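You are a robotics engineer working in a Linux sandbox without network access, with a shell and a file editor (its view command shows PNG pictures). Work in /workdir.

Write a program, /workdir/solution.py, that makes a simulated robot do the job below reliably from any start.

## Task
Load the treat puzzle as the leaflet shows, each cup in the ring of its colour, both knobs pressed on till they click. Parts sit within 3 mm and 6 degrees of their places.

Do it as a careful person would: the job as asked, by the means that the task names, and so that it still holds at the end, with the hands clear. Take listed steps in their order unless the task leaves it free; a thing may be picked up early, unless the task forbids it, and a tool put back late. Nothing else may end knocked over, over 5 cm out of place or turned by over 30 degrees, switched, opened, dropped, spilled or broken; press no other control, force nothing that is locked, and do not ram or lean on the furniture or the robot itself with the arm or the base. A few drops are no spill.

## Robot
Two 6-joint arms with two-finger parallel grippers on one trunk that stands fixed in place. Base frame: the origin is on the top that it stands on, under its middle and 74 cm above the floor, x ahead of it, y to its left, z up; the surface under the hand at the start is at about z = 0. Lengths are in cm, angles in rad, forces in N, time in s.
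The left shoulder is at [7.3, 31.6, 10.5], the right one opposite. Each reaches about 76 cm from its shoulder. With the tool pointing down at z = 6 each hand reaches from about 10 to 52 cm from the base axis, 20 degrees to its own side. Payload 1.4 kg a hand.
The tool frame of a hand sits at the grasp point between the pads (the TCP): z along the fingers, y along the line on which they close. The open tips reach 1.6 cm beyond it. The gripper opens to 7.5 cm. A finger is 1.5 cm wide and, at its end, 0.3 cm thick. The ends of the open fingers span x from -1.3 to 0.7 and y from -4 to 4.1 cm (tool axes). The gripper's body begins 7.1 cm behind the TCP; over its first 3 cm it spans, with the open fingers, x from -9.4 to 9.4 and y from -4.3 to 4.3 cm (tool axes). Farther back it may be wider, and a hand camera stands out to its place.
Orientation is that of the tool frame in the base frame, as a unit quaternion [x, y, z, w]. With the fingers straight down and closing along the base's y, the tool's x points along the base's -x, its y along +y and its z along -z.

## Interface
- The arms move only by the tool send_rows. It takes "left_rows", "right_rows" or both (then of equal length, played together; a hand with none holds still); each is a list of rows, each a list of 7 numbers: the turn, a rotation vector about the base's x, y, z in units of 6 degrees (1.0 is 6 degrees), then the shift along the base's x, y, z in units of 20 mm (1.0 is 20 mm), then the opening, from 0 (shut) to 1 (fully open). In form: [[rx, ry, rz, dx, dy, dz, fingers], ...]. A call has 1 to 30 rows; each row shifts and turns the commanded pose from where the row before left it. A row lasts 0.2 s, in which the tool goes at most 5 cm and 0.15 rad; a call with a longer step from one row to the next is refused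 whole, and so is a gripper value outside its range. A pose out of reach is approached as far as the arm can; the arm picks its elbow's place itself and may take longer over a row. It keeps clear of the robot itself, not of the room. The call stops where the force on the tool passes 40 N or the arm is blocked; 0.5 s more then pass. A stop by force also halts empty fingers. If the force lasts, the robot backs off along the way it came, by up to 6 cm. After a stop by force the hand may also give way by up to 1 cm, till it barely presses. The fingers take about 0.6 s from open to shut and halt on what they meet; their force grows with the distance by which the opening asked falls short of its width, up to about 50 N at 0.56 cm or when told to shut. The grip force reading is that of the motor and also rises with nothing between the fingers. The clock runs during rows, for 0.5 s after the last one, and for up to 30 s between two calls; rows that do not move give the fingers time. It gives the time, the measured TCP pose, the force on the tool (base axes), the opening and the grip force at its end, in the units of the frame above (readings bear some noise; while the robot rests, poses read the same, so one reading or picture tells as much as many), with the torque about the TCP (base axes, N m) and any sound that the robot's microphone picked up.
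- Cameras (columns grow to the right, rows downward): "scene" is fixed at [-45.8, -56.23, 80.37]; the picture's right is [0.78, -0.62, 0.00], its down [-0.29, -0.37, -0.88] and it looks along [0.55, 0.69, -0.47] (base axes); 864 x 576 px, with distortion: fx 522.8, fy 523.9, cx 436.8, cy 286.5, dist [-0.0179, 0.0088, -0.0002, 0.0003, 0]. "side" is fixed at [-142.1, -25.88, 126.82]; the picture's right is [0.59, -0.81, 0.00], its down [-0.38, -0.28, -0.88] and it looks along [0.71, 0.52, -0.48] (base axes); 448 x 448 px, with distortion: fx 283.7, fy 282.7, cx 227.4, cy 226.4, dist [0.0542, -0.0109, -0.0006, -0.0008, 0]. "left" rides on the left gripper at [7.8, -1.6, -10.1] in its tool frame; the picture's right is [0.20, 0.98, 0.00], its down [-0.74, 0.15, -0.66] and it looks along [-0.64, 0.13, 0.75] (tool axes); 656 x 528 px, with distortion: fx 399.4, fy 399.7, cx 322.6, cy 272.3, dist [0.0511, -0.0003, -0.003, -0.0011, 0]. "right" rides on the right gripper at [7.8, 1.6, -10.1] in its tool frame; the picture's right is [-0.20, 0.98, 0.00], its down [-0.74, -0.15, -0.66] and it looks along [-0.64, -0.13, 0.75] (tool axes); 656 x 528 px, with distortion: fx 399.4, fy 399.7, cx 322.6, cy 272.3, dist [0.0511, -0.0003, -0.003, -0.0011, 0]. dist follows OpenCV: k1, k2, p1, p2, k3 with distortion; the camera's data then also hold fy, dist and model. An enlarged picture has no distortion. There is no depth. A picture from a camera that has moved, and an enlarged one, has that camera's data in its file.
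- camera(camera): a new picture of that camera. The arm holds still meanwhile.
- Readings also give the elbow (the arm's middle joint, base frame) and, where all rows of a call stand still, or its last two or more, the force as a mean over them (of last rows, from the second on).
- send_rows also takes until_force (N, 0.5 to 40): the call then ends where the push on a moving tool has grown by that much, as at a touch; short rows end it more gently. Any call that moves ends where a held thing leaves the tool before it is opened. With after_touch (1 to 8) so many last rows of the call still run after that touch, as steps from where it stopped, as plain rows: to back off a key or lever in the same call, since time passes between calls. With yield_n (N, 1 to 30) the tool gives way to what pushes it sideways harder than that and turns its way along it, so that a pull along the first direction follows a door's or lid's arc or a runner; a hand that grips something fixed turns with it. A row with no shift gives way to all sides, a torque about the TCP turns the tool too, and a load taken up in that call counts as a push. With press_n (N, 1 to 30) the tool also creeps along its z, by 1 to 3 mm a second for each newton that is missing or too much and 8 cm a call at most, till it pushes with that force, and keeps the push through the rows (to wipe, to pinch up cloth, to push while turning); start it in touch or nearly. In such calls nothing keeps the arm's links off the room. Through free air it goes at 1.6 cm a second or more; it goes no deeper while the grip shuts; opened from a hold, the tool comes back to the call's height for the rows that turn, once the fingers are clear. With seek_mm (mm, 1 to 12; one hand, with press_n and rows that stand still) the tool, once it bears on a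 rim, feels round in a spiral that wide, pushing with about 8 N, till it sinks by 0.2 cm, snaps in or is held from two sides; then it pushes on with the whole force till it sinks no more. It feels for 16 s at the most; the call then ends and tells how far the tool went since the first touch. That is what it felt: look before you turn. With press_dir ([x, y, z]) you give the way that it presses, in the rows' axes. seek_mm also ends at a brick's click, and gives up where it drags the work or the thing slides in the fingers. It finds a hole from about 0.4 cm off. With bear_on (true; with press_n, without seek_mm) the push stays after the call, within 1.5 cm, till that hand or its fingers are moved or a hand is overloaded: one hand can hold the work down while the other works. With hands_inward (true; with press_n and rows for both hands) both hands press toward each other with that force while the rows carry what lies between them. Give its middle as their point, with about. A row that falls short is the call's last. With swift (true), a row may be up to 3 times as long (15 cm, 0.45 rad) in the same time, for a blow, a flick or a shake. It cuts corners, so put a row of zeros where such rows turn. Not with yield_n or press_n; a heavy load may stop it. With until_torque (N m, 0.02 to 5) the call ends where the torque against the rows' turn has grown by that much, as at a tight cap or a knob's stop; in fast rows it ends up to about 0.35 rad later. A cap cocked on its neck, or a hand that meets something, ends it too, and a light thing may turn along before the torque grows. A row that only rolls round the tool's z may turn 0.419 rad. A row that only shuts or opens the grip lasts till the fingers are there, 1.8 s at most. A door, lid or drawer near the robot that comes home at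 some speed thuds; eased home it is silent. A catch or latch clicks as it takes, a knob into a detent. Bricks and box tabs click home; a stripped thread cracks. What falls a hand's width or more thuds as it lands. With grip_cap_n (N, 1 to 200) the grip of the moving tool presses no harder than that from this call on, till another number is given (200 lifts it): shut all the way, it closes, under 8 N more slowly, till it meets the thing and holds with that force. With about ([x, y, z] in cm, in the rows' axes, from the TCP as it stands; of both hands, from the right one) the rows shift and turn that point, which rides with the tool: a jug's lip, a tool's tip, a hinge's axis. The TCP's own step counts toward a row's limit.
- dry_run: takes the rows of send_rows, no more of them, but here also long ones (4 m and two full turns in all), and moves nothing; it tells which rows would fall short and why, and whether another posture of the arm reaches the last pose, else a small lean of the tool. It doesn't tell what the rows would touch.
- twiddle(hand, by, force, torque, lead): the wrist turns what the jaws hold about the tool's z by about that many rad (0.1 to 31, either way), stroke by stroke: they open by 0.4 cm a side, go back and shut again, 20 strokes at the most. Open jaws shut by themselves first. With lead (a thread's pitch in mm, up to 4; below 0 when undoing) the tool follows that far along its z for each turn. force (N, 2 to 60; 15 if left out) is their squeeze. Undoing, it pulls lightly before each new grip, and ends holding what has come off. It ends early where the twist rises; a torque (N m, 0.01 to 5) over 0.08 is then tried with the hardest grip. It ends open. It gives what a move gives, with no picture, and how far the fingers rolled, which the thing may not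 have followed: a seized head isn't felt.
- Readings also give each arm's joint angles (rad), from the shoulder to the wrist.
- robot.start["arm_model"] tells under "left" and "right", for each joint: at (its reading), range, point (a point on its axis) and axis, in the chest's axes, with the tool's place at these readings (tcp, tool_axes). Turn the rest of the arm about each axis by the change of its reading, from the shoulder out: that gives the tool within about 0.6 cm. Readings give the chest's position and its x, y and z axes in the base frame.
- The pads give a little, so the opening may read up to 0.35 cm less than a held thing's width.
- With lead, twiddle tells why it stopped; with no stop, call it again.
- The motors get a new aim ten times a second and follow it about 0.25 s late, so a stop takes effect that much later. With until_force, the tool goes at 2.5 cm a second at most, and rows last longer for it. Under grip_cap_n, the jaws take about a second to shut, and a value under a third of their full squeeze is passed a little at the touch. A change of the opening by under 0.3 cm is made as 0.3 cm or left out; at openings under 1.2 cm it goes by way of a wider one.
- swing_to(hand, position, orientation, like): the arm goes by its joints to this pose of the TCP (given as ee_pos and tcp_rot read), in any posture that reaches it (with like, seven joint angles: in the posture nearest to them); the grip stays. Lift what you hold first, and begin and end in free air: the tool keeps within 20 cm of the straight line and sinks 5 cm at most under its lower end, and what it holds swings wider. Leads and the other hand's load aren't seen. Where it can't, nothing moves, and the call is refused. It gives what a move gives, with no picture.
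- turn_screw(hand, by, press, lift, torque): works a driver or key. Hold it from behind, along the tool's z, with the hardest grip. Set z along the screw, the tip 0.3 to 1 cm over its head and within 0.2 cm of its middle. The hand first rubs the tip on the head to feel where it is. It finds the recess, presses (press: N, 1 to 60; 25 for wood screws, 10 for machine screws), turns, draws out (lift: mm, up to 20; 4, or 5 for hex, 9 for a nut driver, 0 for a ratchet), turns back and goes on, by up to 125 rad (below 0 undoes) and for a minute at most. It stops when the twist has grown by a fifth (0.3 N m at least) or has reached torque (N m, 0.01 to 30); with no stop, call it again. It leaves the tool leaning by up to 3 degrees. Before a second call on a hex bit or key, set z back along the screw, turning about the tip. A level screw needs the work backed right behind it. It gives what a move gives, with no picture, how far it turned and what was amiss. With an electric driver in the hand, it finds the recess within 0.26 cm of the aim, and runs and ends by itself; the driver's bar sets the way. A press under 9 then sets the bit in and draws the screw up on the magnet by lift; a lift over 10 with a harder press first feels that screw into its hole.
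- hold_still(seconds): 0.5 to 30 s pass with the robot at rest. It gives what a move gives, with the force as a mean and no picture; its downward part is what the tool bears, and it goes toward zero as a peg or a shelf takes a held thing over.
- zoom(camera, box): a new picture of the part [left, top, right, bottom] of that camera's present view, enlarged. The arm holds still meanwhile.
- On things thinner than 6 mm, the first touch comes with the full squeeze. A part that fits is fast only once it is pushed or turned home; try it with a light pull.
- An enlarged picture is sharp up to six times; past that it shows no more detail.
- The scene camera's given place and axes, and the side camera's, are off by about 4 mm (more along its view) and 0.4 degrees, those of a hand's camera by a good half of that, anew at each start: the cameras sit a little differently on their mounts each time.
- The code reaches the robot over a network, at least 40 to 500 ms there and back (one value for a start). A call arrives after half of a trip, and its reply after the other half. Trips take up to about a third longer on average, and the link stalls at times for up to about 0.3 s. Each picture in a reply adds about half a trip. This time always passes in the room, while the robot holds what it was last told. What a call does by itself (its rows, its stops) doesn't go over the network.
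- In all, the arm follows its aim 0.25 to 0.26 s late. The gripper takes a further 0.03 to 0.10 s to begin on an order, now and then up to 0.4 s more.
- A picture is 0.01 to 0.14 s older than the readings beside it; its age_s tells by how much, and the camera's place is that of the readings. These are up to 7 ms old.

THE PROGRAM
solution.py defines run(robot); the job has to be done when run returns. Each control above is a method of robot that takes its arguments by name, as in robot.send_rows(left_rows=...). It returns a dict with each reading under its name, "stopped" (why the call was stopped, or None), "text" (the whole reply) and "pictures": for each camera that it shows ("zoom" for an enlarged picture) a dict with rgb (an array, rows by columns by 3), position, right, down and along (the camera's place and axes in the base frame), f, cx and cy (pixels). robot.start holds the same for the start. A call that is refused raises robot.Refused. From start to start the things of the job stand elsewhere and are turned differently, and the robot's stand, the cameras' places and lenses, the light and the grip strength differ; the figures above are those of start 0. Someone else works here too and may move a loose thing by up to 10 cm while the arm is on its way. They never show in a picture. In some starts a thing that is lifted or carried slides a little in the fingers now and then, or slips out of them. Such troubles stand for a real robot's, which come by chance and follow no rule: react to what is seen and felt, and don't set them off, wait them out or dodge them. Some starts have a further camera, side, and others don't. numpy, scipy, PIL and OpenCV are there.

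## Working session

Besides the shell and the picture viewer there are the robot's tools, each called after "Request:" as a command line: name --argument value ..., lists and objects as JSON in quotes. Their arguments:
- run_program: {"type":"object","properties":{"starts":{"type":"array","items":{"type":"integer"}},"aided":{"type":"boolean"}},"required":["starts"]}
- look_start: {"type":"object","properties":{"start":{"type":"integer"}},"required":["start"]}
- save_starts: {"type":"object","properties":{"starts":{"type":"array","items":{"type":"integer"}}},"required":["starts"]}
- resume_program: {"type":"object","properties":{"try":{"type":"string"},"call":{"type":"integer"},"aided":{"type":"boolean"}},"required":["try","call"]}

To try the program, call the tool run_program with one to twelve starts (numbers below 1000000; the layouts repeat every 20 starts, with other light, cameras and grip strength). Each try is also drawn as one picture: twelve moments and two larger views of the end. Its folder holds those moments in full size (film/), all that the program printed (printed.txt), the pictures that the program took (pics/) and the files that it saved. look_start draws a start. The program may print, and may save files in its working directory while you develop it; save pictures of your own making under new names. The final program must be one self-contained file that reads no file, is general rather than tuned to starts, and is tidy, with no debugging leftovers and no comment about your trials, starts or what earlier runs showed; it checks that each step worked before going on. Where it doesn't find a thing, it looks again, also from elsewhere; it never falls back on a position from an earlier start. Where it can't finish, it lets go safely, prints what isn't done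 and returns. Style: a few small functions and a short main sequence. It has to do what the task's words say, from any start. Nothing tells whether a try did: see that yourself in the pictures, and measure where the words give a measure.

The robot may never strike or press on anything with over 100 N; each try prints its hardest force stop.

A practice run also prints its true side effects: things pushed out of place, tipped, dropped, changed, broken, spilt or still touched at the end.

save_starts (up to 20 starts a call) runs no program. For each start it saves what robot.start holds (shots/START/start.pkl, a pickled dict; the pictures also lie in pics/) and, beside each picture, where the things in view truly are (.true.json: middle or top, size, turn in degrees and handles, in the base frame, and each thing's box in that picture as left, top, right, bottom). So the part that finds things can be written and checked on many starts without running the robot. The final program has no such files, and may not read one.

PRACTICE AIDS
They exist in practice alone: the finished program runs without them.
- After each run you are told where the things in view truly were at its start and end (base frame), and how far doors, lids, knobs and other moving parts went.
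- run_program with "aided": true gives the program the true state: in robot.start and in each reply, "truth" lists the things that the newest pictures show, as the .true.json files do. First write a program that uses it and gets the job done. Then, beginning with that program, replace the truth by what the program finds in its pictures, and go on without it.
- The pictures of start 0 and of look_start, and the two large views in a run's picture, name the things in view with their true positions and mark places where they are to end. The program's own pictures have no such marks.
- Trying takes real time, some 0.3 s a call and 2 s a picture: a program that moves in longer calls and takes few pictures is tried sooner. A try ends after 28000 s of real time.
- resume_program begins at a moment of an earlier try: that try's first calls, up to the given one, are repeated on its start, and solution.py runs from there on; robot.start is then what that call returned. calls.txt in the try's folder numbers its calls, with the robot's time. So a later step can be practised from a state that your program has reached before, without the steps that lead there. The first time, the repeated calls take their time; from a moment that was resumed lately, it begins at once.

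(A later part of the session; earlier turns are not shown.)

View /tmp/a.png

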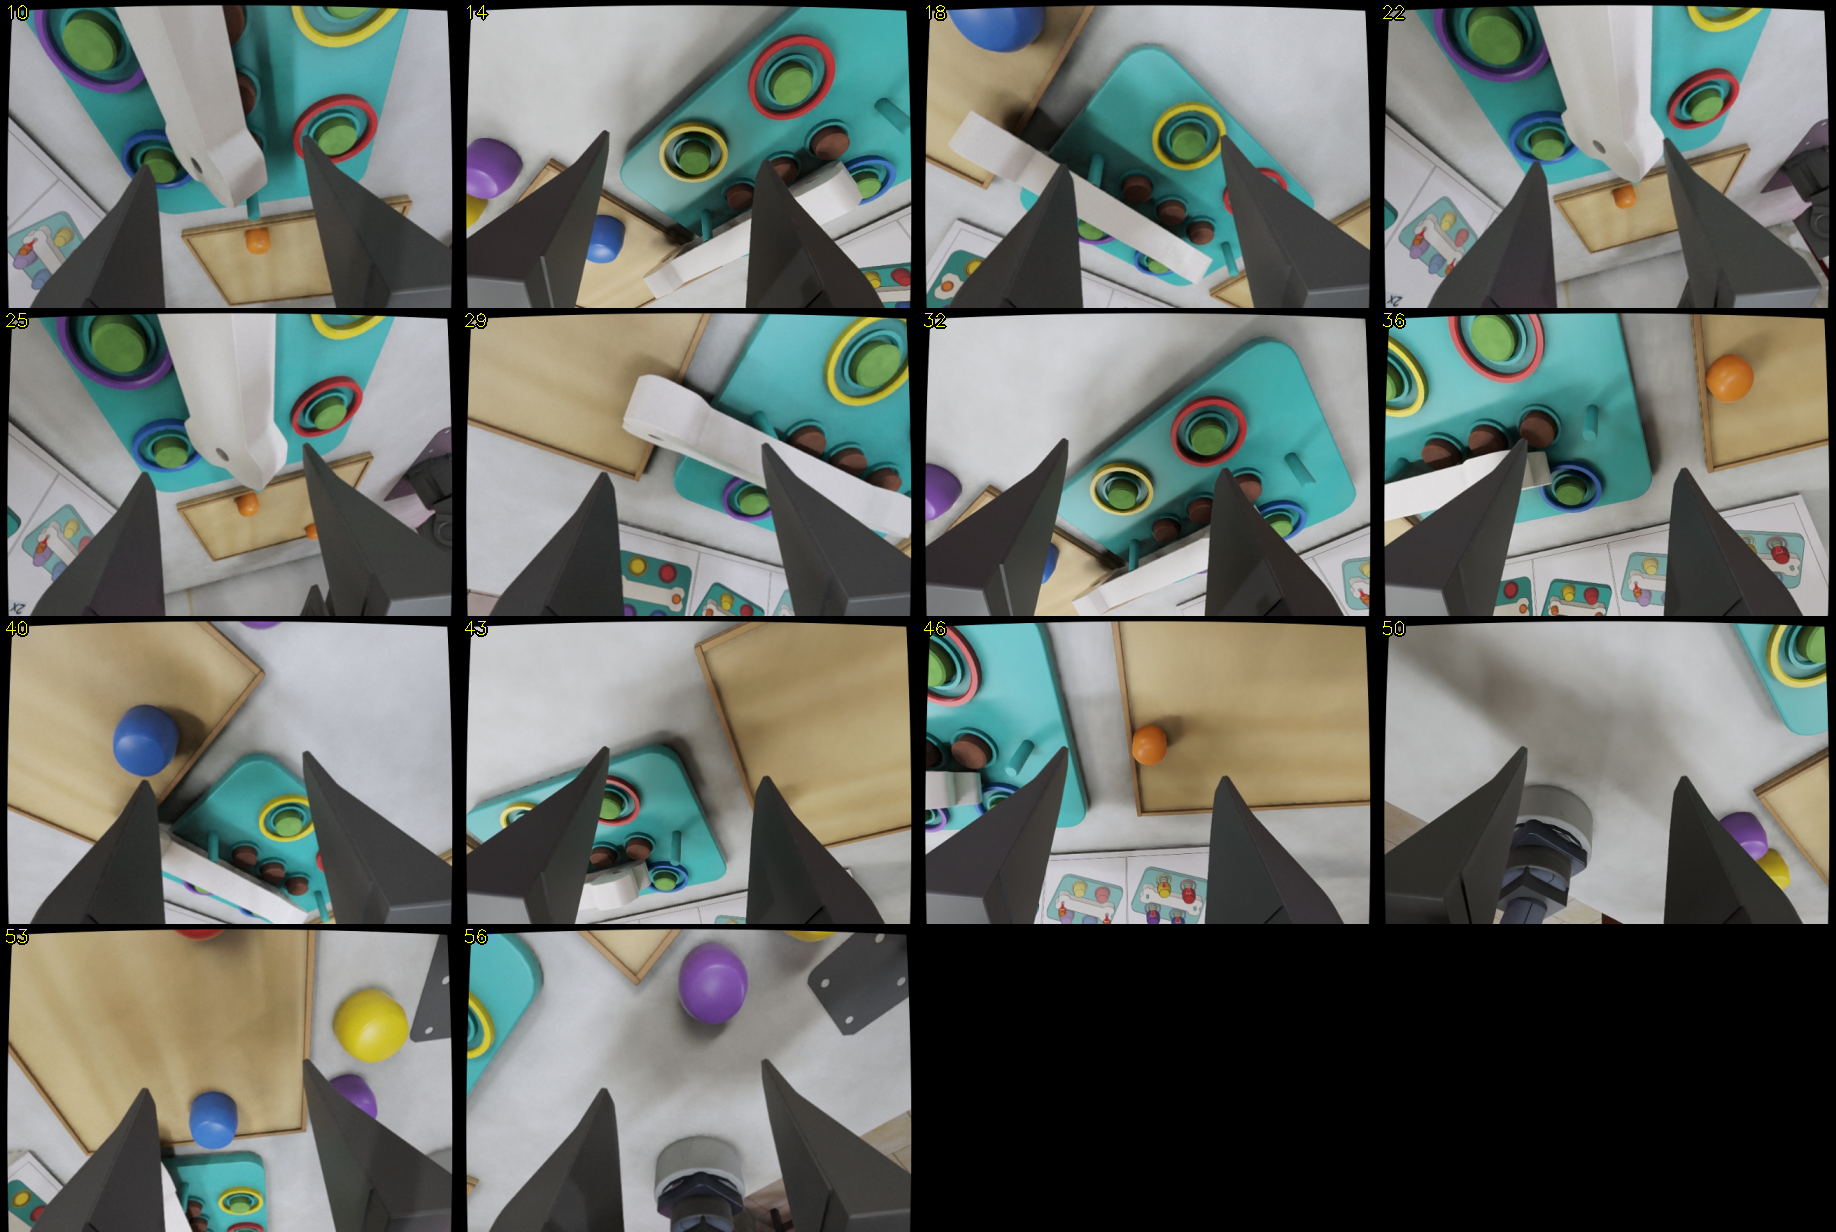

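```bash
cd /workdir; ls; ls dev src runs; wc -l src/*; cat dev/build.sh; cat src/a_head.py src/b_vision.py
```

```text
__pycache__
dev
pics
runs
shots
solution.py
src
start0
v
dev:
S.py
base0.py
build.sh
c1.py
c2.py
c3.py
c4.py
c5.py
c6.py
cal.pkl
cal1.py
cal2.py
cal3.py
cal4.py
cal5.py
d1.py
d2.py
data.py
ds.py
e1.py
e10.py
e2.py
e3.py
e4.py
e5.py
e6.py
e7.py
e8.py
e9.py
ed.py
f.sh
f1.py
f2.py
f3.py
f4.py
g1.py
g2.py
g3.py
g4.py
g5.py
hooks.py
j1.py
k1.py
kin0.py
lib0.py
lib1.py
mkres.py
mock.py
mont.py
rr.py
t1.py
t2.py
t3.py
t4.py
t5.py
tab.py
util.py
vis0.py
x1.py
x2.py
x_drop.py
x_dry.py
x_few.py
x_res.py

runs:
002_start1
003_start1
004_start0
004_start13
004_start16
004_start2
005_start10
006_start15
006_start7
007_start1
007_start13
007_start8
008_start8
009_start8
010_start8
011_start1
011_start8
012_start1
012_start2
012_start8
012_start9
013_start8
013_start9
014_start9
015_start13
015_start17
015_start3
015_start7
016_start0
016_start19
016_start4
016_start5
016_start6
016_start9
017_start9
018_start101
018_start102
018_start108
018_start110
018_start111
018_start112
018_start114
018_start118
019_start34
020_start34
021_start34
022_start11
022_start12
022_start14
022_start18
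023_start18

src:
a_head.py
b_vision.py
c_find.py
d_arm.py
e_table.py
f_plan.py
g_look.py
h_steps.py
  186 src/a_head.py
  258 src/b_vision.py
   92 src/c_find.py
  202 src/d_arm.py
  161 src/e_table.py
  122 src/f_plan.py
   68 src/g_look.py
  263 src/h_steps.py
 1352 total
#!/bin/bash
# usage: build.sh [extra files...]  -> solution.py ; without extras: final build
cd /workdir
if [ $# = 0 ]; then cat src/[a-y]_*.py | grep -v '#DEV$' > solution.py; else cat src/[a-y]_*.py "$@" > solution.py; fi
python3 -m py_compile solution.py
"""Loads the treat puzzle: liver treats, mint treats, bone cover, cups, lock knobs.

The arms' readings are some millimetres and degrees off, so every grasp and every fit is steered
by the hand cameras: outline models of the parts are matched to the pictures, and a part and its
place are measured in the same picture. Lengths are in cm, angles in rad; poses are 4 x 4 matrices.
"""
import re
from contextlib import suppress
from copy import copy
from dataclasses import dataclass, replace
from functools import cache
from itertools import islice, product

import cv2
import numpy as np
from numpy.linalg import inv, norm
from scipy.spatial.transform import Rotation

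UP = np.array([0.0, 0.0, 1.0])
DEG = np.pi / 180

# ---------------------------------------------------------------- the puzzle

PLATE_HALF, PLATE_FOOT, PLATE_TOP, PLATE_BEVEL = (12.2, 10.0), 0.38, 1.8, 0.035
RING_OUTER, RING_INNER, RING_HEIGHT = 2.9, 2.5, 0.72
RINGS = {"red": (-4.6, -6.6), "yellow": (4.6, -6.6), "blue": (-4.6, 6.6), "purple": (4.6, 6.6)}
WELLS = ((-4.4, 0.0), (0.0, 0.0), (4.4, 0.0))
POST_X, POST_RADIUS, POST_TOP = 8.8, 0.5, 5.7
BONE_TOP, BONE_SHAFT, BONE_NECK, BONE_HOLE = 2.6, 2.3, 6.7, 0.58
BONE_QUARTER = ((10.42, 0.0), (11.1, 1.35), (11.08, 1.9), (10.65, 2.75), (10.35, 3.13), (9.9, 3.37),
                (8.0, 3.37), (7.6, 3.13), (BONE_NECK, BONE_SHAFT), (0.0, BONE_SHAFT))
TRAY_FLOOR, CUP_MOUTH = 0.8, 1.97

# Turned parts, as (radius, height) from the foot up.
TREAT_PROFILE = ((1.15, 0.0), (1.3, 0.15), (1.3, 1.35), (1.15, 1.5))
CUP_PROFILE = ((2.35, 0.0), (2.35, 2.2), (1.9, 3.62))
POST_PROFILE = ((POST_RADIUS, PLATE_TOP + BONE_TOP), (POST_RADIUS, POST_TOP - 0.15), (0.37, POST_TOP))
RING_PROFILE = ((RING_OUTER, 0.0), (RING_OUTER, RING_HEIGHT))
KNOB_PROFILE = ((1.4, 0.0), (1.4, 1.68), (1.18, 2.13), (0.55, 2.5))

# Colours, as ranges of (lowest hue, highest hue, least saturation, most saturation).
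COLOURS = {
    "teal": [(150, 197, 0.2, 1)],
    "blue": [(203, 250, 0.17, 1)],
    "purple": [(254, 342, 0.2, 1)],
    "red": [(-17, 2, 0.2, 1), (2, 7, 0.35, 1), (7, 13, 0.66, 1)],
    "liver": [(7, 23.5, 0.33, 0.72)],
    "orange": [(15, 37, 0.63, 1)],
    "yellow": [(38, 58, 0.57, 1), (48, 58, 0.32, 1)],
    "mint": [(58, 135, 0.33, 1)],
}


@dataclass(frozen=True)
class Kind:
    name: str
    colour: str
    profile: tuple      # empty for the bone
    width: float        # between the pads
    height: float
    tips: float = 0     # how high over its foot the fingertips take it
    squeeze: float = 0  # N
    entry: float = 0    # how high over its seat it meets its rim or post

    @property
    def opening(self):
        return self.width + 1.4


LIVER, MINT = (Kind(f"{colour} treat", colour, TREAT_PROFILE, 2.6, 1.5, 0.65, 5, 0.45)
               for colour in ("liver", "mint"))
CUPS = [Kind(f"{colour} cup", colour, CUP_PROFILE, 4.7, 3.8, 1.1, 15, RING_HEIGHT) for colour in RINGS]
KNOB = Kind("knob", "orange", KNOB_PROFILE, 2.8, 2.5, 0.65, 40, POST_TOP - PLATE_TOP - BONE_TOP)
BONE = Kind("bone", "white", (), 2 * BONE_SHAFT, BONE_TOP, 0.9, 40, POST_TOP - PLATE_TOP)
RING = Kind("ring", "", RING_PROFILE, 2 * RING_OUTER, RING_HEIGHT)
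POST = Kind("post", "teal", POST_PROFILE, 2 * POST_RADIUS, POST_TOP)
KINDS = (LIVER, MINT, BONE, *CUPS, KNOB)

# The leaflet's steps in their order: each part with its seat in the base's frame.
STEPS = ([(LIVER, (x, y, PLATE_TOP)) for x, y in WELLS]
         + [(MINT, (x, y, PLATE_TOP)) for x, y in RINGS.values()]
         + [(BONE, (0.0, 0.0, PLATE_TOP))]
         + [(cup, (*RINGS[cup.colour], PLATE_TOP)) for cup in CUPS]
         + [(KNOB, (x, 0.0, PLATE_TOP + BONE_TOP)) for x in (-POST_X, POST_X)])

ATTEMPTS = 20       # for one step

# ---------------------------------------------------------------- the robot

FOOT = {"left": np.array([6.0, 30.0, 0.0]), "right": np.array([6.0, -30.0, 0.0])}
SHOULDER, UPPER_ARM, FOREARM, WRIST = (2.0, 0.0, 10.5), 26.4, 25.22, 7.4
HAND = np.array([4.4, 0.0, 16.63])      # from the wrist's middle to the TCP, tool axes
GRIPPER_BODY = (-3.5, 0.0, -5.0)
WRIST_MIDDLES, WRIST_LIMITS = np.array([0.24, 0, 0]), np.array([1.53, 1.53, 2.05])
FRICTION = np.array([4, 8, 8, 4, 4, 5]) / 1000      # how far an aim must lead to move a joint
OPEN, TIP, PAD = 7.5, 1.6, 0.45         # the widest gap; the tips beyond the TCP; the grip behind the tips
PRESS_DEPTH = 2.7                       # how far the aim goes beyond a knob that is pressed
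GAMMA = 2.2                             # of the cameras
CARRY_HEIGHT, LOOKOUT_HEIGHT = 10.3, 12.5
WORK_FRONT = 37.0                       # a hand goes farther ahead than this only to something it has seen
# Corners of a finger in tool axes, with y counted from its pad: down the back, up the pad's far side.
FINGER = np.array([(0.75, 2.32, -5.0), (0.71, 0.74, -1.15), (0.65, 0.28, TIP), (0.65, 0.0, TIP),
                   (-0.62, 0.0, TIP), (-4.49, 0.17, -3.0)])


# ---------------------------------------------------------------- geometry

def turn(vector):
    return cv2.Rodrigues(np.asarray(vector, float))[0]


def turn_vector(rotation):
    return Rotation.from_matrix(rotation).as_rotvec()


def turn_between(a, b):
    return turn_vector(b[:3, :3] @ a[:3, :3].T)


def pose(position=(0, 0, 0), rotation=np.eye(3)):
    result = np.eye(4)
    result[:3, :3], result[:3, 3] = rotation, position
    return result


def apply(frame, points):
    return np.asarray(points) @ frame[:3, :3].T + frame[:3, 3]


def shifted(frame, shift):
    return pose(shift) @ frame


def heading(vector):
    return np.arctan2(vector[1], vector[0])


def apart(a, b):
    return norm((a - b)[:2])


def swing(a, b):
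    """The shortest turn, as a vector, that takes the unit vector a to b."""
    axis = np.cross(a, b)
    return axis * np.arctan2(norm(axis), a @ b) / (norm(axis) + 1e-12)


def hand_turn(bearing, tilt=0.0):
    """Fingers down and the camera facing the bearing; a tilt over 0 raises the camera."""
    return turn(bearing * UP) @ turn((0, np.pi + tilt, 0))


def tool_at(hand, joints):
    frame = pose(FOOT[hand])
    links = (SHOULDER, UPPER_ARM * UP, FOREARM * UP, WRIST * UP, (0, 0, 0), HAND)
    for axis, angle, link in zip(np.eye(3)[[2, 1, 1, 1, 0, 2]], joints, links):
        frame = frame @ pose(rotation=turn(axis * angle)) @ pose(link)
    return frame


def joints_at(hand, tool):
    """The joint angles for a tool pose; out of reach, the elbow's comes out as 0."""
    wrist = apply(tool, -HAND) - FOOT[hand]
    plane = turn(heading(wrist) * UP)
    axes = plane.T @ tool[:3, :3]
    pitch = np.arctan2(axes[0, 2], axes[2, 2]) % (2 * np.pi)
    last = turn((0, -pitch, 0)) @ axes
    span = plane.T @ wrist - SHOULDER - WRIST * turn((0, pitch, 0))[:, 2]
    elbow = np.arccos(np.clip((span @ span - UPPER_ARM ** 2 - FOREARM ** 2) / (2 * UPPER_ARM * FOREARM), -1, 1))
    shoulder = (np.arctan2(span[0], span[2])
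                - np.arctan2(FOREARM * np.sin(elbow), UPPER_ARM + FOREARM * np.cos(elbow)))
    return np.array([heading(wrist), shoulder, elbow, pitch - shoulder - elbow,
                     np.arctan2(-last[1, 2], last[2, 2]), np.arctan2(-last[0, 1], last[0, 0])])


def in_reach(hand, tool):
    """The pose with the fingers leaning away from the arm's foot, if the stretched arm needs that."""
    outward = turn(turn(heading(tool[:3, 3] - FOOT[hand]) * UP) @ (0, -0.5 * DEG, 0))
    for _ in range(30):
        joints = joints_at(hand, tool)
        if joints[2] > 0.4 and joints[3] < WRIST_MIDDLES[0] + WRIST_LIMITS[0] - 0.05:
            break
        tool = pose(tool[:3, 3], outward @ tool[:3, :3])
    return tool


# ---------------------------------------------------------------- outline models
# An outline is a function of the eye's place in the thing's own frame. It lists stretches of
# (colour, points, tangents) that run anticlockwise round that colour as the eye sees it.

def spokes(count, first=0.0, last=2 * np.pi):
    angles = first + (last - first) * (np.arange(count) + 0.5) / count
    return np.c_[np.cos(angles), np.sin(angles), np.zeros(count)]


def circle(colour, centre, radius, count, facing=UP):
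    return colour, centre + radius * spokes(count), np.cross(facing, spokes(count))


def wall(colour, points, outward, low, high, eye):
    """An upright wall shows its foot where it faces the eye and its top edge elsewhere."""
    heights = np.where(((eye - points) * outward).sum(1) > 0, low, high)
    return colour, points + heights[:, None] * UP, np.cross(UP, outward)


def polyline(colour, corners, count):
    steps = np.diff(corners, axis=0)
    ends = np.cumsum(norm(steps, axis=1))
    along = (np.arange(count) + 0.5) / count * ends[-1]
    leg = np.searchsorted(ends, along)
    tangents = steps[leg] / norm(steps[leg], axis=1)[:, None]
    return colour, corners[leg + 1] - (ends[leg] - along)[:, None] * tangents, tangents


@cache
def mesh_of(kind):
    if kind is BONE:
        return np.array([(a * x, b * y, z) for x, y in BONE_QUARTER
                         for a in (-1, 1) for b in (-1, 1) for z in (0, BONE_TOP)])
    return np.vstack([radius * spokes(40) + height * UP for radius, height in kind.profile])


def turned_outline(kind, count=72):
    mesh = mesh_of(kind)

    def outline(eye):
        rays = (mesh - eye) @ turn(swing(-UP, -eye / norm(eye)))
        hull = cv2.convexHull(np.float32(-100 * rays[:, :2] / rays[:, 2:]), returnPoints=False)[:, 0]
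        mouth = [circle("shade", 0, CUP_MOUTH, 40, -UP)] if kind in CUPS and eye[2] < -0.2 * norm(eye) else []
        return [polyline(kind.colour, mesh[np.r_[hull, hull[0]]], count), *mouth]
    return outline


def base_outline(eye):
    stretches = []
    for colour, (x, y) in RINGS.items():
        for radius, side in ((RING_OUTER, 1), (RING_INNER, -1)):
            _, points, tangents = wall(colour, (x, y, 0) + radius * spokes(48), side * spokes(48),
                                       PLATE_TOP, PLATE_TOP + RING_HEIGHT, eye)
            foot = points[:, 2] == PLATE_TOP        # in shade, so told by where the plate's colour ends
            stretches += [("teal", points[foot], -tangents[foot]), (colour, points[~foot], tangents[~foot])]
    half = np.r_[PLATE_HALF, 0]
    for out in spokes(4, -45 * DEG, 315 * DEG):
        edge = out * half + np.outer(np.linspace(-1, 1, 28), np.cross(UP, out) * (half - 2.7))
        if (eye - edge[0]) @ out < 0:
            edge = edge - PLATE_BEVEL * out
        stretches.append(wall("teal", edge, np.tile(out, (28, 1)), PLATE_FOOT, PLATE_TOP - PLATE_BEVEL, eye))
    return stretches


def bone_outline(_eye):
    """The edges of the bone's top face, and its two holes."""
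    quarter = np.array([(x, y, BONE_TOP) for x, y in BONE_QUARTER])
    half = np.vstack([quarter, quarter[-2::-1] * (-1, 1, 1)])
    return [stretch for end in (1, -1) for stretch in (
        polyline("white", half * (end, end, 1), 70), circle("dark", (end * POST_X, 0, BONE_TOP), BONE_HOLE, 24))]


def cover_outline(eye):
    """What the fitted bone adds to the base's outline: its far edges, and the posts against it."""
    stretches = []
    for colour, points, tangents in bone_outline(eye)[::2]:
        far = ((eye - points) * np.cross(tangents, UP)).sum(1) < 0
        stretches.append((colour, points[far] + PLATE_TOP * UP, tangents[far]))
    for foot in np.outer((-POST_X, POST_X), (1, 0, 0)):
        (colour, points, tangents), = turned_outline(POST, 24)(eye - foot)
        stretches.append((colour, points + foot, tangents))
    return stretches


def in_sight(points, eye, pillars):
    """Which points no upright cylinder (x, y, radius, top) hides from the eye."""
    rises = pillars[:, 3] - points[:, None, 2]
    runs = ((eye - points)[:, :2] / (eye - points)[:, 2:])[:, None]
    toward = pillars[:, :2] - points[:, None, :2]
    nearest = np.clip((toward * runs).sum(2) / (runs ** 2).sum(2), 0, rises)
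    return ((rises < 0.05) | (norm(toward - nearest[..., None] * runs, axis=2) > pillars[:, 2] + 0.17)).all(1)


def finger_corners(gap):
    finger = FINGER + (0, gap / 2, 0)
    return finger, finger[::-1] * (1, -1, 1)


def fingers_outline(_eye):
    return [stretch for corners in finger_corners(OPEN)
            for stretch in (polyline("dark", corners, 60), polyline("dark", corners[2:4], 3))]


# ---------------------------------------------------------------- seeing

@dataclass
class Match:
    pose: np.ndarray
    hits: int       # outline points that lie on an edge in the picture
    share: float    # their share of the points in view


class View:
    """A hand camera's picture: undistorted, white-balanced and with the gripper masked."""

    def __init__(self, picture, tool, mount, casts, gap=None):
        self.tool, self.camera = tool, tool @ mount
        self.lens = np.array([[picture["f"], 0, picture["cx"]],
                              [0, picture.get("fy", picture["f"]), picture["cy"]], [0, 0, 1]])
        layers = np.dstack([picture["rgb"], np.ones(picture["rgb"].shape[:2])]).astype(np.float32)
        layers = cv2.undistort(layers, self.lens, np.array(picture.get("dist", [0] * 5), float))
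        self.clear = self._clear(layers[..., 3], gap)
        self.rgb = self._balanced(layers[..., :3] / 255, casts)
        self.light = self.rgb ** GAMMA
        self.hsv = cv2.cvtColor(cv2.GaussianBlur(self.rgb, (0, 0), 0.9), cv2.COLOR_RGB2HSV)
        self.masks = {}

    def _clear(self, filled, gap):
        clear = np.uint8(filled > 0.99)
        if gap is not None:
            for corners, order in zip(finger_corners(gap), (1, -1)):
                pixels = self.project(apply(self.tool, corners))[::order]
                root = np.vstack([pixels[[0, 1, 4, 5]], pixels[0] + (order * 40, 60), pixels[5] + (0, 60)])
                for piece in (pixels[1:], root):
                    cv2.fillConvexPoly(clear, cv2.convexHull(np.int32(np.rint(piece))), 0)
            clear[int(0.8 * len(clear)):] = 0
        return cv2.erode(clear, np.ones((9, 9)), borderValue=0).astype(np.float32)

    def _balanced(self, rgb, casts):
        """Adds this picture's colour cast to those of the camera's others, and takes out their median."""
        few = rgb[::3, ::3][self.clear[::3, ::3] > 0]
        pale = few[(few.min(1) > 0.79 * few.max(1)) & (few.max(1) > 0.4)]
        white = np.median(pale, axis=0) if len(pale) > 100 else np.full(3, 0.65)
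        self.brightness = white.mean()
        casts.append(white / self.brightness)
        return np.float32(rgb / np.median(casts, axis=0))

    def correct(self, tool):
        """Takes a better pose of the hand, and gives the change."""
        change = tool @ inv(self.tool)
        self.tool, self.camera = tool, change @ self.camera
        return change

    def without(self, things):
        """The same view with what these things hide left out."""
        view = copy(self)
        view.clear = self.clear.copy()
        for piece in [piece for thing in things for piece in thing.pieces()]:
            if apply(inv(self.camera), piece)[:, 2].min() > 1:
                hull = cv2.convexHull(np.int32(self.project(piece)))
                cv2.polylines(cv2.fillConvexPoly(view.clear, hull, 0), [hull], True, 0, 7)
        return view

    def shows(self, place):
        around = self.project(place + np.vstack([2 * spokes(8), [UP]]))
        return norm(place - self.camera[:3, 3]) < 33 and self.sample(self.clear, around[None]).min() > 0.5

    def mask(self, colour):
        """How much each pixel has of that colour."""
        if colour not in self.masks:
            hue, saturation, value = cv2.split(self.hsv)
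            if colour == "dark":
                mask = value < 0.72 * cv2.dilate(value, np.ones((25, 25)))
            elif colour == "shade":
                mask = -2 * np.log(self.rgb.mean(2) + 0.05)
            elif colour == "white":
                mask = (saturation < 0.15) & (value > 0.5 * self.brightness)
            else:
                mask = np.max([((hue - a) % 360 < b - a) * (saturation <= high) * (0.5 + 5 * (saturation - low))
                               for a, b, low, high in COLOURS[colour]], axis=0).clip(0, 1)
            if colour == "liver":       # its shaded side is nearly black
                mask[((hue + 10) % 360 < 46) & (value < 0.3 * self.brightness)] = 1
            self.masks[colour] = np.float32(mask)
        return self.masks[colour]

    def project(self, points):
        rays = apply(inv(self.camera), points) @ self.lens.T
        return rays[..., :2] / np.maximum(rays[..., 2:], 0.1)

    def ground(self, pixel, height):
        """Where the pixel's ray meets the level plane at that height."""
        ray = self.camera[:3, :3] @ inv(self.lens) @ (*pixel, 1)
        return self.camera[:3, 3] + ray * (height - self.camera[2, 3]) / min(ray[2], -0.05)

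    @staticmethod
    def sample(image, pixels):
        pixels = np.float32(np.clip(pixels, -100, 5000))
        return cv2.remap(image, pixels[..., 0], pixels[..., 1], cv2.INTER_LINEAR)

    def edges(self, colours, pixels, normals, reach):
        """How far along each normal its colour ends, whether it does, and whether that is in view."""
        steps = np.arange(-reach - 4.5, reach + 5)
        lines = pixels[:, None] + steps[:, None] * normals[:, None]
        inside = np.zeros(lines.shape[:2])
        for colour in set(colours):
            inside[colours == colour] = self.sample(self.mask(colour), lines[colours == colour])
        windows = np.lib.stride_tricks.sliding_window_view
        shares = windows(inside, 4, axis=1).mean(2)
        beyond = np.where(colours == "white", 0.6, 1)       # the table is nearly white, too
        ending = np.minimum(shares[:, :-6] - beyond[:, None] * shares[:, 6:], 1)
        change = windows(self.sample(self.rgb, lines), 10, axis=1)[..., 3:7] @ (0.5, 0.5, -0.5, -0.5)
        score = norm(change, axis=2) * ending * (ending > 0.3) * self.sample(self.clear, lines)[:, 5:-4]
        offsets = np.arange(-reach, reach + 1.0)
        best = offsets[np.argmax(score / (1 + 2 * (offsets / reach) ** 2), axis=1)]
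        for _ in range(2):
            fine = best[:, None] + np.arange(-2.75, 3, 0.5)
            shades = self.sample(self.light, pixels[:, None] + fine[..., None] * normals[:, None])
            shades = shades - shades[:, -2:].mean(1, keepdims=True)
            full = shades[:, :2].mean(1, keepdims=True)
            best = best + np.clip((shades * full).sum(2) / ((full ** 2).sum(2) + 1e-6), 0, 1).sum(1) / 2 - 3
        return best, score.max(1) > 0.03, self.sample(self.clear, pixels[:, None])[:, 0] > 0.5

    def observe(self, outline, frame, reach):
        stretches = outline(apply(inv(frame), self.camera[:3, 3]))
        colours = np.concatenate([[colour] * len(points) for colour, points, _ in stretches])
        points, tangents = (np.vstack([stretch[k] for stretch in stretches]) for k in (1, 2))
        pixels = self.project(apply(frame, points))
        along = self.project(apply(frame, points + 0.01 * tangents)) - pixels
        normals = np.c_[-along[:, 1], along[:, 0]] / (norm(along, axis=1)[:, None] + 1e-9)
        return (points, pixels, normals, *self.edges(colours, pixels, normals, reach))

    def match(self, outline, guess, slack, reach=20):
        """Moves a guessed pose till the outline lies on the picture's edges.

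        slack tells how far the guess may be off: three turns and three shifts in its own axes.
        """
        def moved(change):
            return guess @ pose(change[3:] * slack[3:], turn(change[:3] * slack[:3]))

        change = np.zeros(6)
        for width in [w for w in (60, 45, 32, 32, 20, 20, 12, 8, 5, 3, 3) if w <= reach]:
            points, pixels, normals, offsets, found, _ = self.observe(outline, moved(change), width)
            goals = (pixels + offsets[:, None] * normals)[found]

            def misses(change):
                return ((self.project(apply(moved(change), points[found])) - goals) * normals[found]).sum(1)

            for _ in range(3):
                miss = misses(change)
                slopes = np.array([misses(change + 0.01 * axis) - miss for axis in np.eye(6)]) / 0.01
                weights = 1 / ((width / 3) ** 2 + 2 * miss ** 2)
                change -= np.linalg.solve(slopes * weights @ slopes.T + np.eye(6),
                                          slopes @ (weights * miss) + change)
        *_, offsets, found, in_view = self.observe(outline, moved(change), 3)
        hits = int(np.sum(found & in_view & (abs(offsets) < 1.5)))
        return Match(moved(change), hits, hits / max(in_view.sum(), 1))
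```

```bash
cd /workdir; cat src/c_find.py src/d_arm.py
```

```text
def slack(lean, spin, shift, rise):
    return np.array([lean * DEG, lean * DEG, spin * DEG, shift, shift, rise])


def outline_of(kind):
    return bone_outline if kind is BONE else turned_outline(kind)


def camera_mount(picture, tool):
    """The camera's pose on its hand, set right by where the open fingers show."""
    axes = Rotation.from_matrix(np.c_[picture["right"], picture["down"], picture["along"]]).as_matrix()
    given = inv(tool) @ pose(picture["position"], axes)
    fingers = View(picture, np.eye(4), given, []).match(fingers_outline, np.eye(4), slack(0.3, 0.3, 0.4, 0.4), 32)
    return inv(fingers.pose) @ given if fingers.share > 0.5 else given


def guess_base(view):
    """The pose at which the plate and its coloured rings best fit a top view of the picture."""
    def grid(count):
        return np.dstack([*np.mgrid[-count:count + 1, -count:count + 1] / 2, np.zeros((2 * count + 1,) * 2)])

    floor, patch = grid(70) + view.tool[:3, 3] * (1, 1, 0), grid(32)
    pixels = view.project(floor + PLATE_TOP * UP)
    clear = view.sample(view.clear, pixels)
    tops = {colour: view.sample(view.mask(colour), pixels) * clear for colour in ("teal", *RINGS)}
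    band = np.float32(abs(norm(patch, axis=2) - RING_OUTER) < 0.9)
    rings = {colour: cv2.filter2D(tops[colour], -1, band) for colour in RINGS}
    peaks = []
    for rotation in [turn(yaw * DEG * UP) for yaw in range(0, 360, 6)]:
        beyond = (abs(patch @ rotation)[..., :2] - PLATE_HALF).max(2)
        score = cv2.filter2D(tops["teal"] - 0.3 * clear, -1, np.float32(beyond < 0))
        for colour, centre in RINGS.items():
            score += 5 * np.roll(rings[colour], np.rint(-2 * rotation[:2, :2] @ centre).astype(int), (0, 1))
        peaks.append((score.max(), pose(floor.reshape(-1, 3)[score.argmax()], rotation)))
    return max(peaks, key=lambda peak: peak[0])[1]


def blobs(view, colour, radius, height):
    """Where patches of a colour lie that are about as thick as a ball of that radius."""
    mask = cv2.morphologyEx(np.uint8(view.mask(colour) * view.clear > 0.5), cv2.MORPH_CLOSE, np.ones((5, 5)))
    cv2.fillPoly(mask, cv2.findContours(mask, cv2.RETR_EXTERNAL, cv2.CHAIN_APPROX_SIMPLE)[0], 1)
    if colour in RINGS:     # a hole is glare, unless the plate shows in it
        mask *= view.mask("teal") < 0.5
    depth = cv2.GaussianBlur(cv2.distanceTransform(mask, cv2.DIST_L2, 5), (0, 0), 1.5)
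    rows, columns = np.nonzero((depth > 2) & (depth == cv2.dilate(depth, np.ones((15, 15)))))
    places = []
    for thickness, *pixel in sorted(zip(depth[rows, columns], columns, rows), reverse=True):
        place = view.ground(pixel, height)
        size = thickness * apply(inv(view.camera), place)[2] / view.lens[0, 0] / radius
        if 0.4 < size < 1.6 and all(norm(place - other) > 2 * radius for other in places):
            places.append(place)
    return places


def find_turned(view, trusted, kind):
    """Treats, cups or knobs: upright, else leaning, upside down or on their side."""
    outline, found = outline_of(kind), []
    for middle in blobs(view, kind.colour, (kind.width + kind.height) / 4, TRAY_FLOOR + kind.height / 2):
        def attempt(lean, leeway):
            guess = pose(middle, turn(lean)) @ pose(-kind.height / 2 * UP)
            return trusted.match(outline, guess, slack(leeway, 0, 1, 1), 32)

        best = attempt((0, 0, 0), 1)
        if best.hits > 12 and (best.share < 0.85 or kind in CUPS):
            leans = [angle * DEG * way for angle in ((100, 150) if kind in CUPS else (100,)) for way in spokes(8)]
            others = [attempt(lean, 12) for lean in ((0, 0, 0), *leans)]
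            other = max(attempt((np.pi, 0, 0), 1), *others, key=lambda match: match.hits)
            if other.share > 0.7 and other.hits > max(best.hits + 10, 58):
                best = other
        if kind.profile is TREAT_PROFILE and best.pose[2, 2] < 0:
            best.pose = best.pose @ pose(kind.height * UP, turn((np.pi, 0, 0)))
        found.append(best)
    return [match for match in found if match.share > 0.65]


def find_bone(view):
    """Looks for a hole, then for the way in which the bone runs from it."""
    found = []
    for hole in blobs(view, "dark", BONE_HOLE, TRAY_FLOOR + BONE_TOP):
        if view.sample(view.mask("white") * (1 - view.mask("dark")),
                       view.project(hole + 1.15 * spokes(16))[None]).mean() > 0.9:
            guesses = [pose(hole, turn(yaw * DEG * UP)) @ pose((POST_X, 0, -BONE_TOP)) for yaw in range(0, 360, 8)]
            guesses.sort(key=lambda guess: -view.observe(bone_outline, guess, 12)[4].sum())
            found += [view.match(bone_outline, guess, slack(2, 5, 1, 1)) for guess in guesses[:2]]
    return sorted((m for m in found if m.share > 0.5 and m.hits > 50), key=lambda m: m.hits)[-1:]


def find(view, trusted, kind):
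    """Looks for parts all over the view, and matches them where its edges are trusted."""
    return find_bone(view) if kind is BONE else find_turned(view, trusted, kind)


# ---------------------------------------------------------------- an arm

class Setback(Exception):
    """A step did not work; it may be tried again."""


def lifted(tool):
    return shifted(tool, max(CARRY_HEIGHT - tool[2, 3], 0) * UP)


def line_round(foot, a, b):
    """A line from a to b that bends round an arm's foot, and its length up to each point."""
    line, radii = np.linspace(a, b, 100), np.linspace(apart(a, foot), apart(b, foot), 100).clip(0, 28)
    outward = (line - foot) * (1, 1, 0)
    line += outward * np.maximum(radii / norm(outward, axis=1) - 1, 0)[:, None]
    return line, np.r_[0, np.cumsum(norm(np.diff(line, axis=0), axis=1))]


class Arm:
    """Moves one arm. Poses are true ones: the readings' lean and sag are taken out."""

    def __init__(self, robot, hand):
        self.robot, self.hand = robot, hand
        self.error, self.sightings = np.zeros(3), 0     # lean along and across the arm, and sag
        self.lags = np.array([-FRICTION, FRICTION])     # how far each joint trails its aim, either way
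        self.play = np.zeros(6)                         # where each aim stands between these lags
        self.opening, self.clicked, self.blocked = OPEN, False, set()
        self.held, self.parking = None, None            # a part in tool axes, and the pose to put it down at
        self.read(robot.start)
        self.mount, self.casts = camera_mount(robot.start["pictures"][hand], self.reading), []
        self.regain_aim()

    def read(self, reply):
        rotation = Rotation.from_quat(reply[f"{self.hand}_tcp_rot"]).as_matrix()
        self.reading = pose(reply[f"{self.hand}_ee_pos"], rotation)
        self.gap, self.posture = reply[f"{self.hand}_finger_gap"], reply[f"{self.hand}_joint angles"]
        self.force = np.array(reply[f"{self.hand}_wrist_force"])  #DEV
        self.clicked |= bool(re.search("heard:.*(click|snap)", reply["text"]))

    def corrected(self, frame, sign=1):
        lean = turn(heading(frame[:3, 3] - FOOT[self.hand]) * UP) @ (*self.error[:2], 0)
        return pose(frame[:3, 3] + sign * self.error[2] * UP, turn(sign * lean) @ frame[:3, :3])

    @property
    def tool(self):
        return self.corrected(self.reading)

    def leeway(self, tool):
        """How far the joint that is nearest to its limit is from it, in that pose."""
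        joints = joints_at(self.hand, self.corrected(tool, -1))
        return min((joints[2] - 0.3) / 2, 2.8 - joints[2], *(WRIST_LIMITS - abs(joints[3:] - WRIST_MIDDLES)))

    def shoulder_room(self, tool):
        """About how far the hand's camera and body stay from the arm's own shoulder, in that pose."""
        camera, body = apply(tool, [self.mount[:3, 3], GRIPPER_BODY]) - FOOT[self.hand]
        return min(norm(camera - SHOULDER[2] * UP) - 8.5, norm(body[:2]) - 13)

    def learn_level(self, base):
        """The base lies level on the table, so the way it seems to lie shows the readings' error."""
        place = self.tool[:3, 3]
        lean = turn(-heading(place - FOOT[self.hand]) * UP) @ swing(base[:3, 2], UP)
        self.sightings += 1
        self.error += np.r_[lean[:2], apply(inv(base), place)[2] - place[2]] / min(self.sightings, 4)

    def look(self):
        picture = self.robot.camera(camera=self.hand)["pictures"][self.hand]
        keep(self)  #DEV
        return View(picture, self.tool, self.mount, self.casts, self.gap)

    def rows(self, aims):
        rows = [[*turn_between(a, b) / (6 * DEG), *(b - a)[:3, 3] / 2, self.opening / OPEN]
                for a, b in zip([self.aim, *aims], aims)]
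        return {f"{self.hand}_rows": np.array(rows).tolist()}

    def send(self, aims, **options):
        limit = (self.lags[1] - self.lags[0]) / 2
        for change in np.diff([joints_at(self.hand, aim) for aim in (self.aim, *aims)], axis=0):
            self.play = np.clip(self.play + change, -limit, limit)
        for first in range(0, len(aims), 30):
            batch = aims[first:first + 30]
            reply = self.robot.send_rows(**self.rows(batch), **options)
            self.read(reply)
            self.aim = batch[-1]
            trouble = reply["stopped"] or ("out of reach" in reply["text"]) * "out of reach"
            if self.held and ("left the tool" in trouble or self.gap < self.held.kind.width - 1.2):
                trouble, self.held = f"the {self.held.kind.name} has slipped", None
            if trouble:
                self.regain_aim()
                raise Setback(trouble)

    def regain_aim(self):
        """Rows are relative; after a stop only a swing to where the arm is makes its aim known again."""
        self.aim = self.reading
        with suppress(self.robot.Refused):
            self.read(self.robot.swing_to(
                hand=self.hand, position=self.aim[:3, 3].tolist(), like=list(self.posture),
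                orientation=Rotation.from_matrix(self.aim[:3, :3]).as_quat().tolist()))

    def check_free(self):
        strain(self)  #DEV
        if norm((self.aim - self.reading)[:3, 3]) > 2.5:
            self.regain_aim()
            raise Setback("something is in the hand's way")

    def path(self, stops, pace):
        """Aims that lead from stop to stop, the hand turning the way its wrist allows."""
        aims = [self.aim]
        for stop in stops:
            a, b = aims[-1], in_reach(self.hand, self.corrected(stop, -1))
            change = joints_at(self.hand, b) - joints_at(self.hand, a)
            spin = change[0] - change[5]
            rest = turn_vector(a[:3, :3].T @ turn(-spin * UP) @ b[:3, :3])
            line, lengths = line_round(FOOT[self.hand], a[:3, 3], b[:3, 3])
            count = int(max(lengths[-1] / 2.5, (abs(spin) + norm(rest)) / 0.12) / pace) + 1
            for k in np.arange(1, count + 1) / count:
                place = [np.interp(k * lengths[-1], lengths, coordinate) for coordinate in line.T]
                aims.append(in_reach(self.hand, pose(place, turn(k * spin * UP) @ a[:3, :3] @ turn(k * rest))))
        return aims[1:]

    def can_pass(self, *stops):
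        """Asks the robot, unless it has found the last stop blocked before."""
        if (last := stops[-1].tobytes()) not in self.blocked:
            aims = self.path((lifted(self.tool), *stops), 1)
            aims = [aims[round(k)] for k in np.linspace(0, len(aims) - 1, min(len(aims), 30))]
            if "fall short" in self.robot.dry_run(**self.rows(aims))["text"]:
                self.blocked.add(last)
        return last not in self.blocked

    def move(self, *stops, pace=1.0):
        self.send(self.path(stops, pace))
        self.check_free()

    def travel(self, goal, opening=None):
        """Rises, and goes to over the goal."""
        if self.tool[2, 3] < CARRY_HEIGHT - 1:
            self.move(lifted(self.tool), pace=0.6)
        self.opening = opening or self.opening
        self.move(lifted(self.tool), lifted(goal))

    def nudge(self, shift, twist):
        """Makes a small move, with the aim going further by what the joints' friction takes."""
        now, aim = joints_at(self.hand, self.reading), joints_at(self.hand, self.aim)
        limit, lead = (self.lags[1] - self.lags[0]) / 2, shift

        def led(share):
            return pose(self.aim[:3, 3] + share * lead, turn(share * twist) @ self.aim[:3, :3])

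        for _ in range(30):
            push = self.play + joints_at(self.hand, led(1)) - aim
            miss = shift - (tool_at(self.hand, now + push - np.clip(push, -limit, limit)) - self.reading)[:3, 3]
            if norm(miss * (1, 1, 0.3)) < 0.015:
                break
            lead = lead + 0.7 * miss
        count = 2 + int(norm(lead) / 0.3 + norm(twist) / 0.04)
        self.send([led(np.sin(np.pi / 2 * k / count)) for k in range(1, count + 1)])
        then = joints_at(self.hand, self.reading)
        lags = np.clip(joints_at(self.hand, self.aim) - then, -3 * FRICTION, 3 * FRICTION)
        self.lags += 0.1 * (lags - self.lags) * (np.outer((-1, 1), then - now) > 0.003)

    def settle(self, goal, within=0.07, tries=5):
        """Brings the fingertips to a nearby pose as exactly as asked."""
        goal = self.corrected(goal, -1)
        for _ in range(tries):
            twist = turn_between(self.reading, goal)
            twist *= norm(twist) > 0.015
            shift = apply(goal, TIP * UP) - self.reading[:3, 3] - TIP * turn(twist) @ self.reading[:3, 2]
            if norm(shift * (1, 1, 0.4)) < within and not twist.any():
                return
            self.nudge(shift * (0.8 if norm(shift) < 0.2 else 1), twist)
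            self.check_free()

    def lower(self, goal, step=0.3):
        """Goes down to the goal in short steps, or till something bears the hand. Rims and posts may guide it."""
        free, stalls, top = self.aim, 0, self.tool[2, 3]
        while (height := (self.tool - goal)[2, 3]) > 0.08:
            if top - self.tool[2, 3] > 0.7:
                goal = shifted(self.tool, -height * UP)
            self.settle(shifted(goal, max(height - step, 0) * UP), within=0, tries=1)
            say("     lower", 10 * (self.tool - goal)[:3, 3], self.force, 10 * (self.aim - self.reading)[:3, 3])  #DEV
            if height - (self.tool - goal)[2, 3] > 0.3 * min(step, height):
                free, stalls = self.aim, 0
            elif (stalls := stalls + 1) == 3:
                return self.send([free] * 2)

    def press(self, forces, **options):
        """Pushes along the fingers with one force after the other, till a click is heard."""
        for force in forces:
            if self.held and not self.clicked:
                with suppress(Setback):
                    self.send([self.aim] * 6, press_n=force, **options)
                say("   press", force, options, self.tool[:3, 3].round(2).tolist(), self.force, self.clicked)  #DEV
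        self.regain_aim()

    def open(self, opening):
        self.opening, self.held = min(opening, OPEN), None
        self.send([self.aim] * 2)

    def shut(self, squeeze):
        self.opening = 0.0
        self.send([self.aim] * 3, grip_cap_n=squeeze)
```

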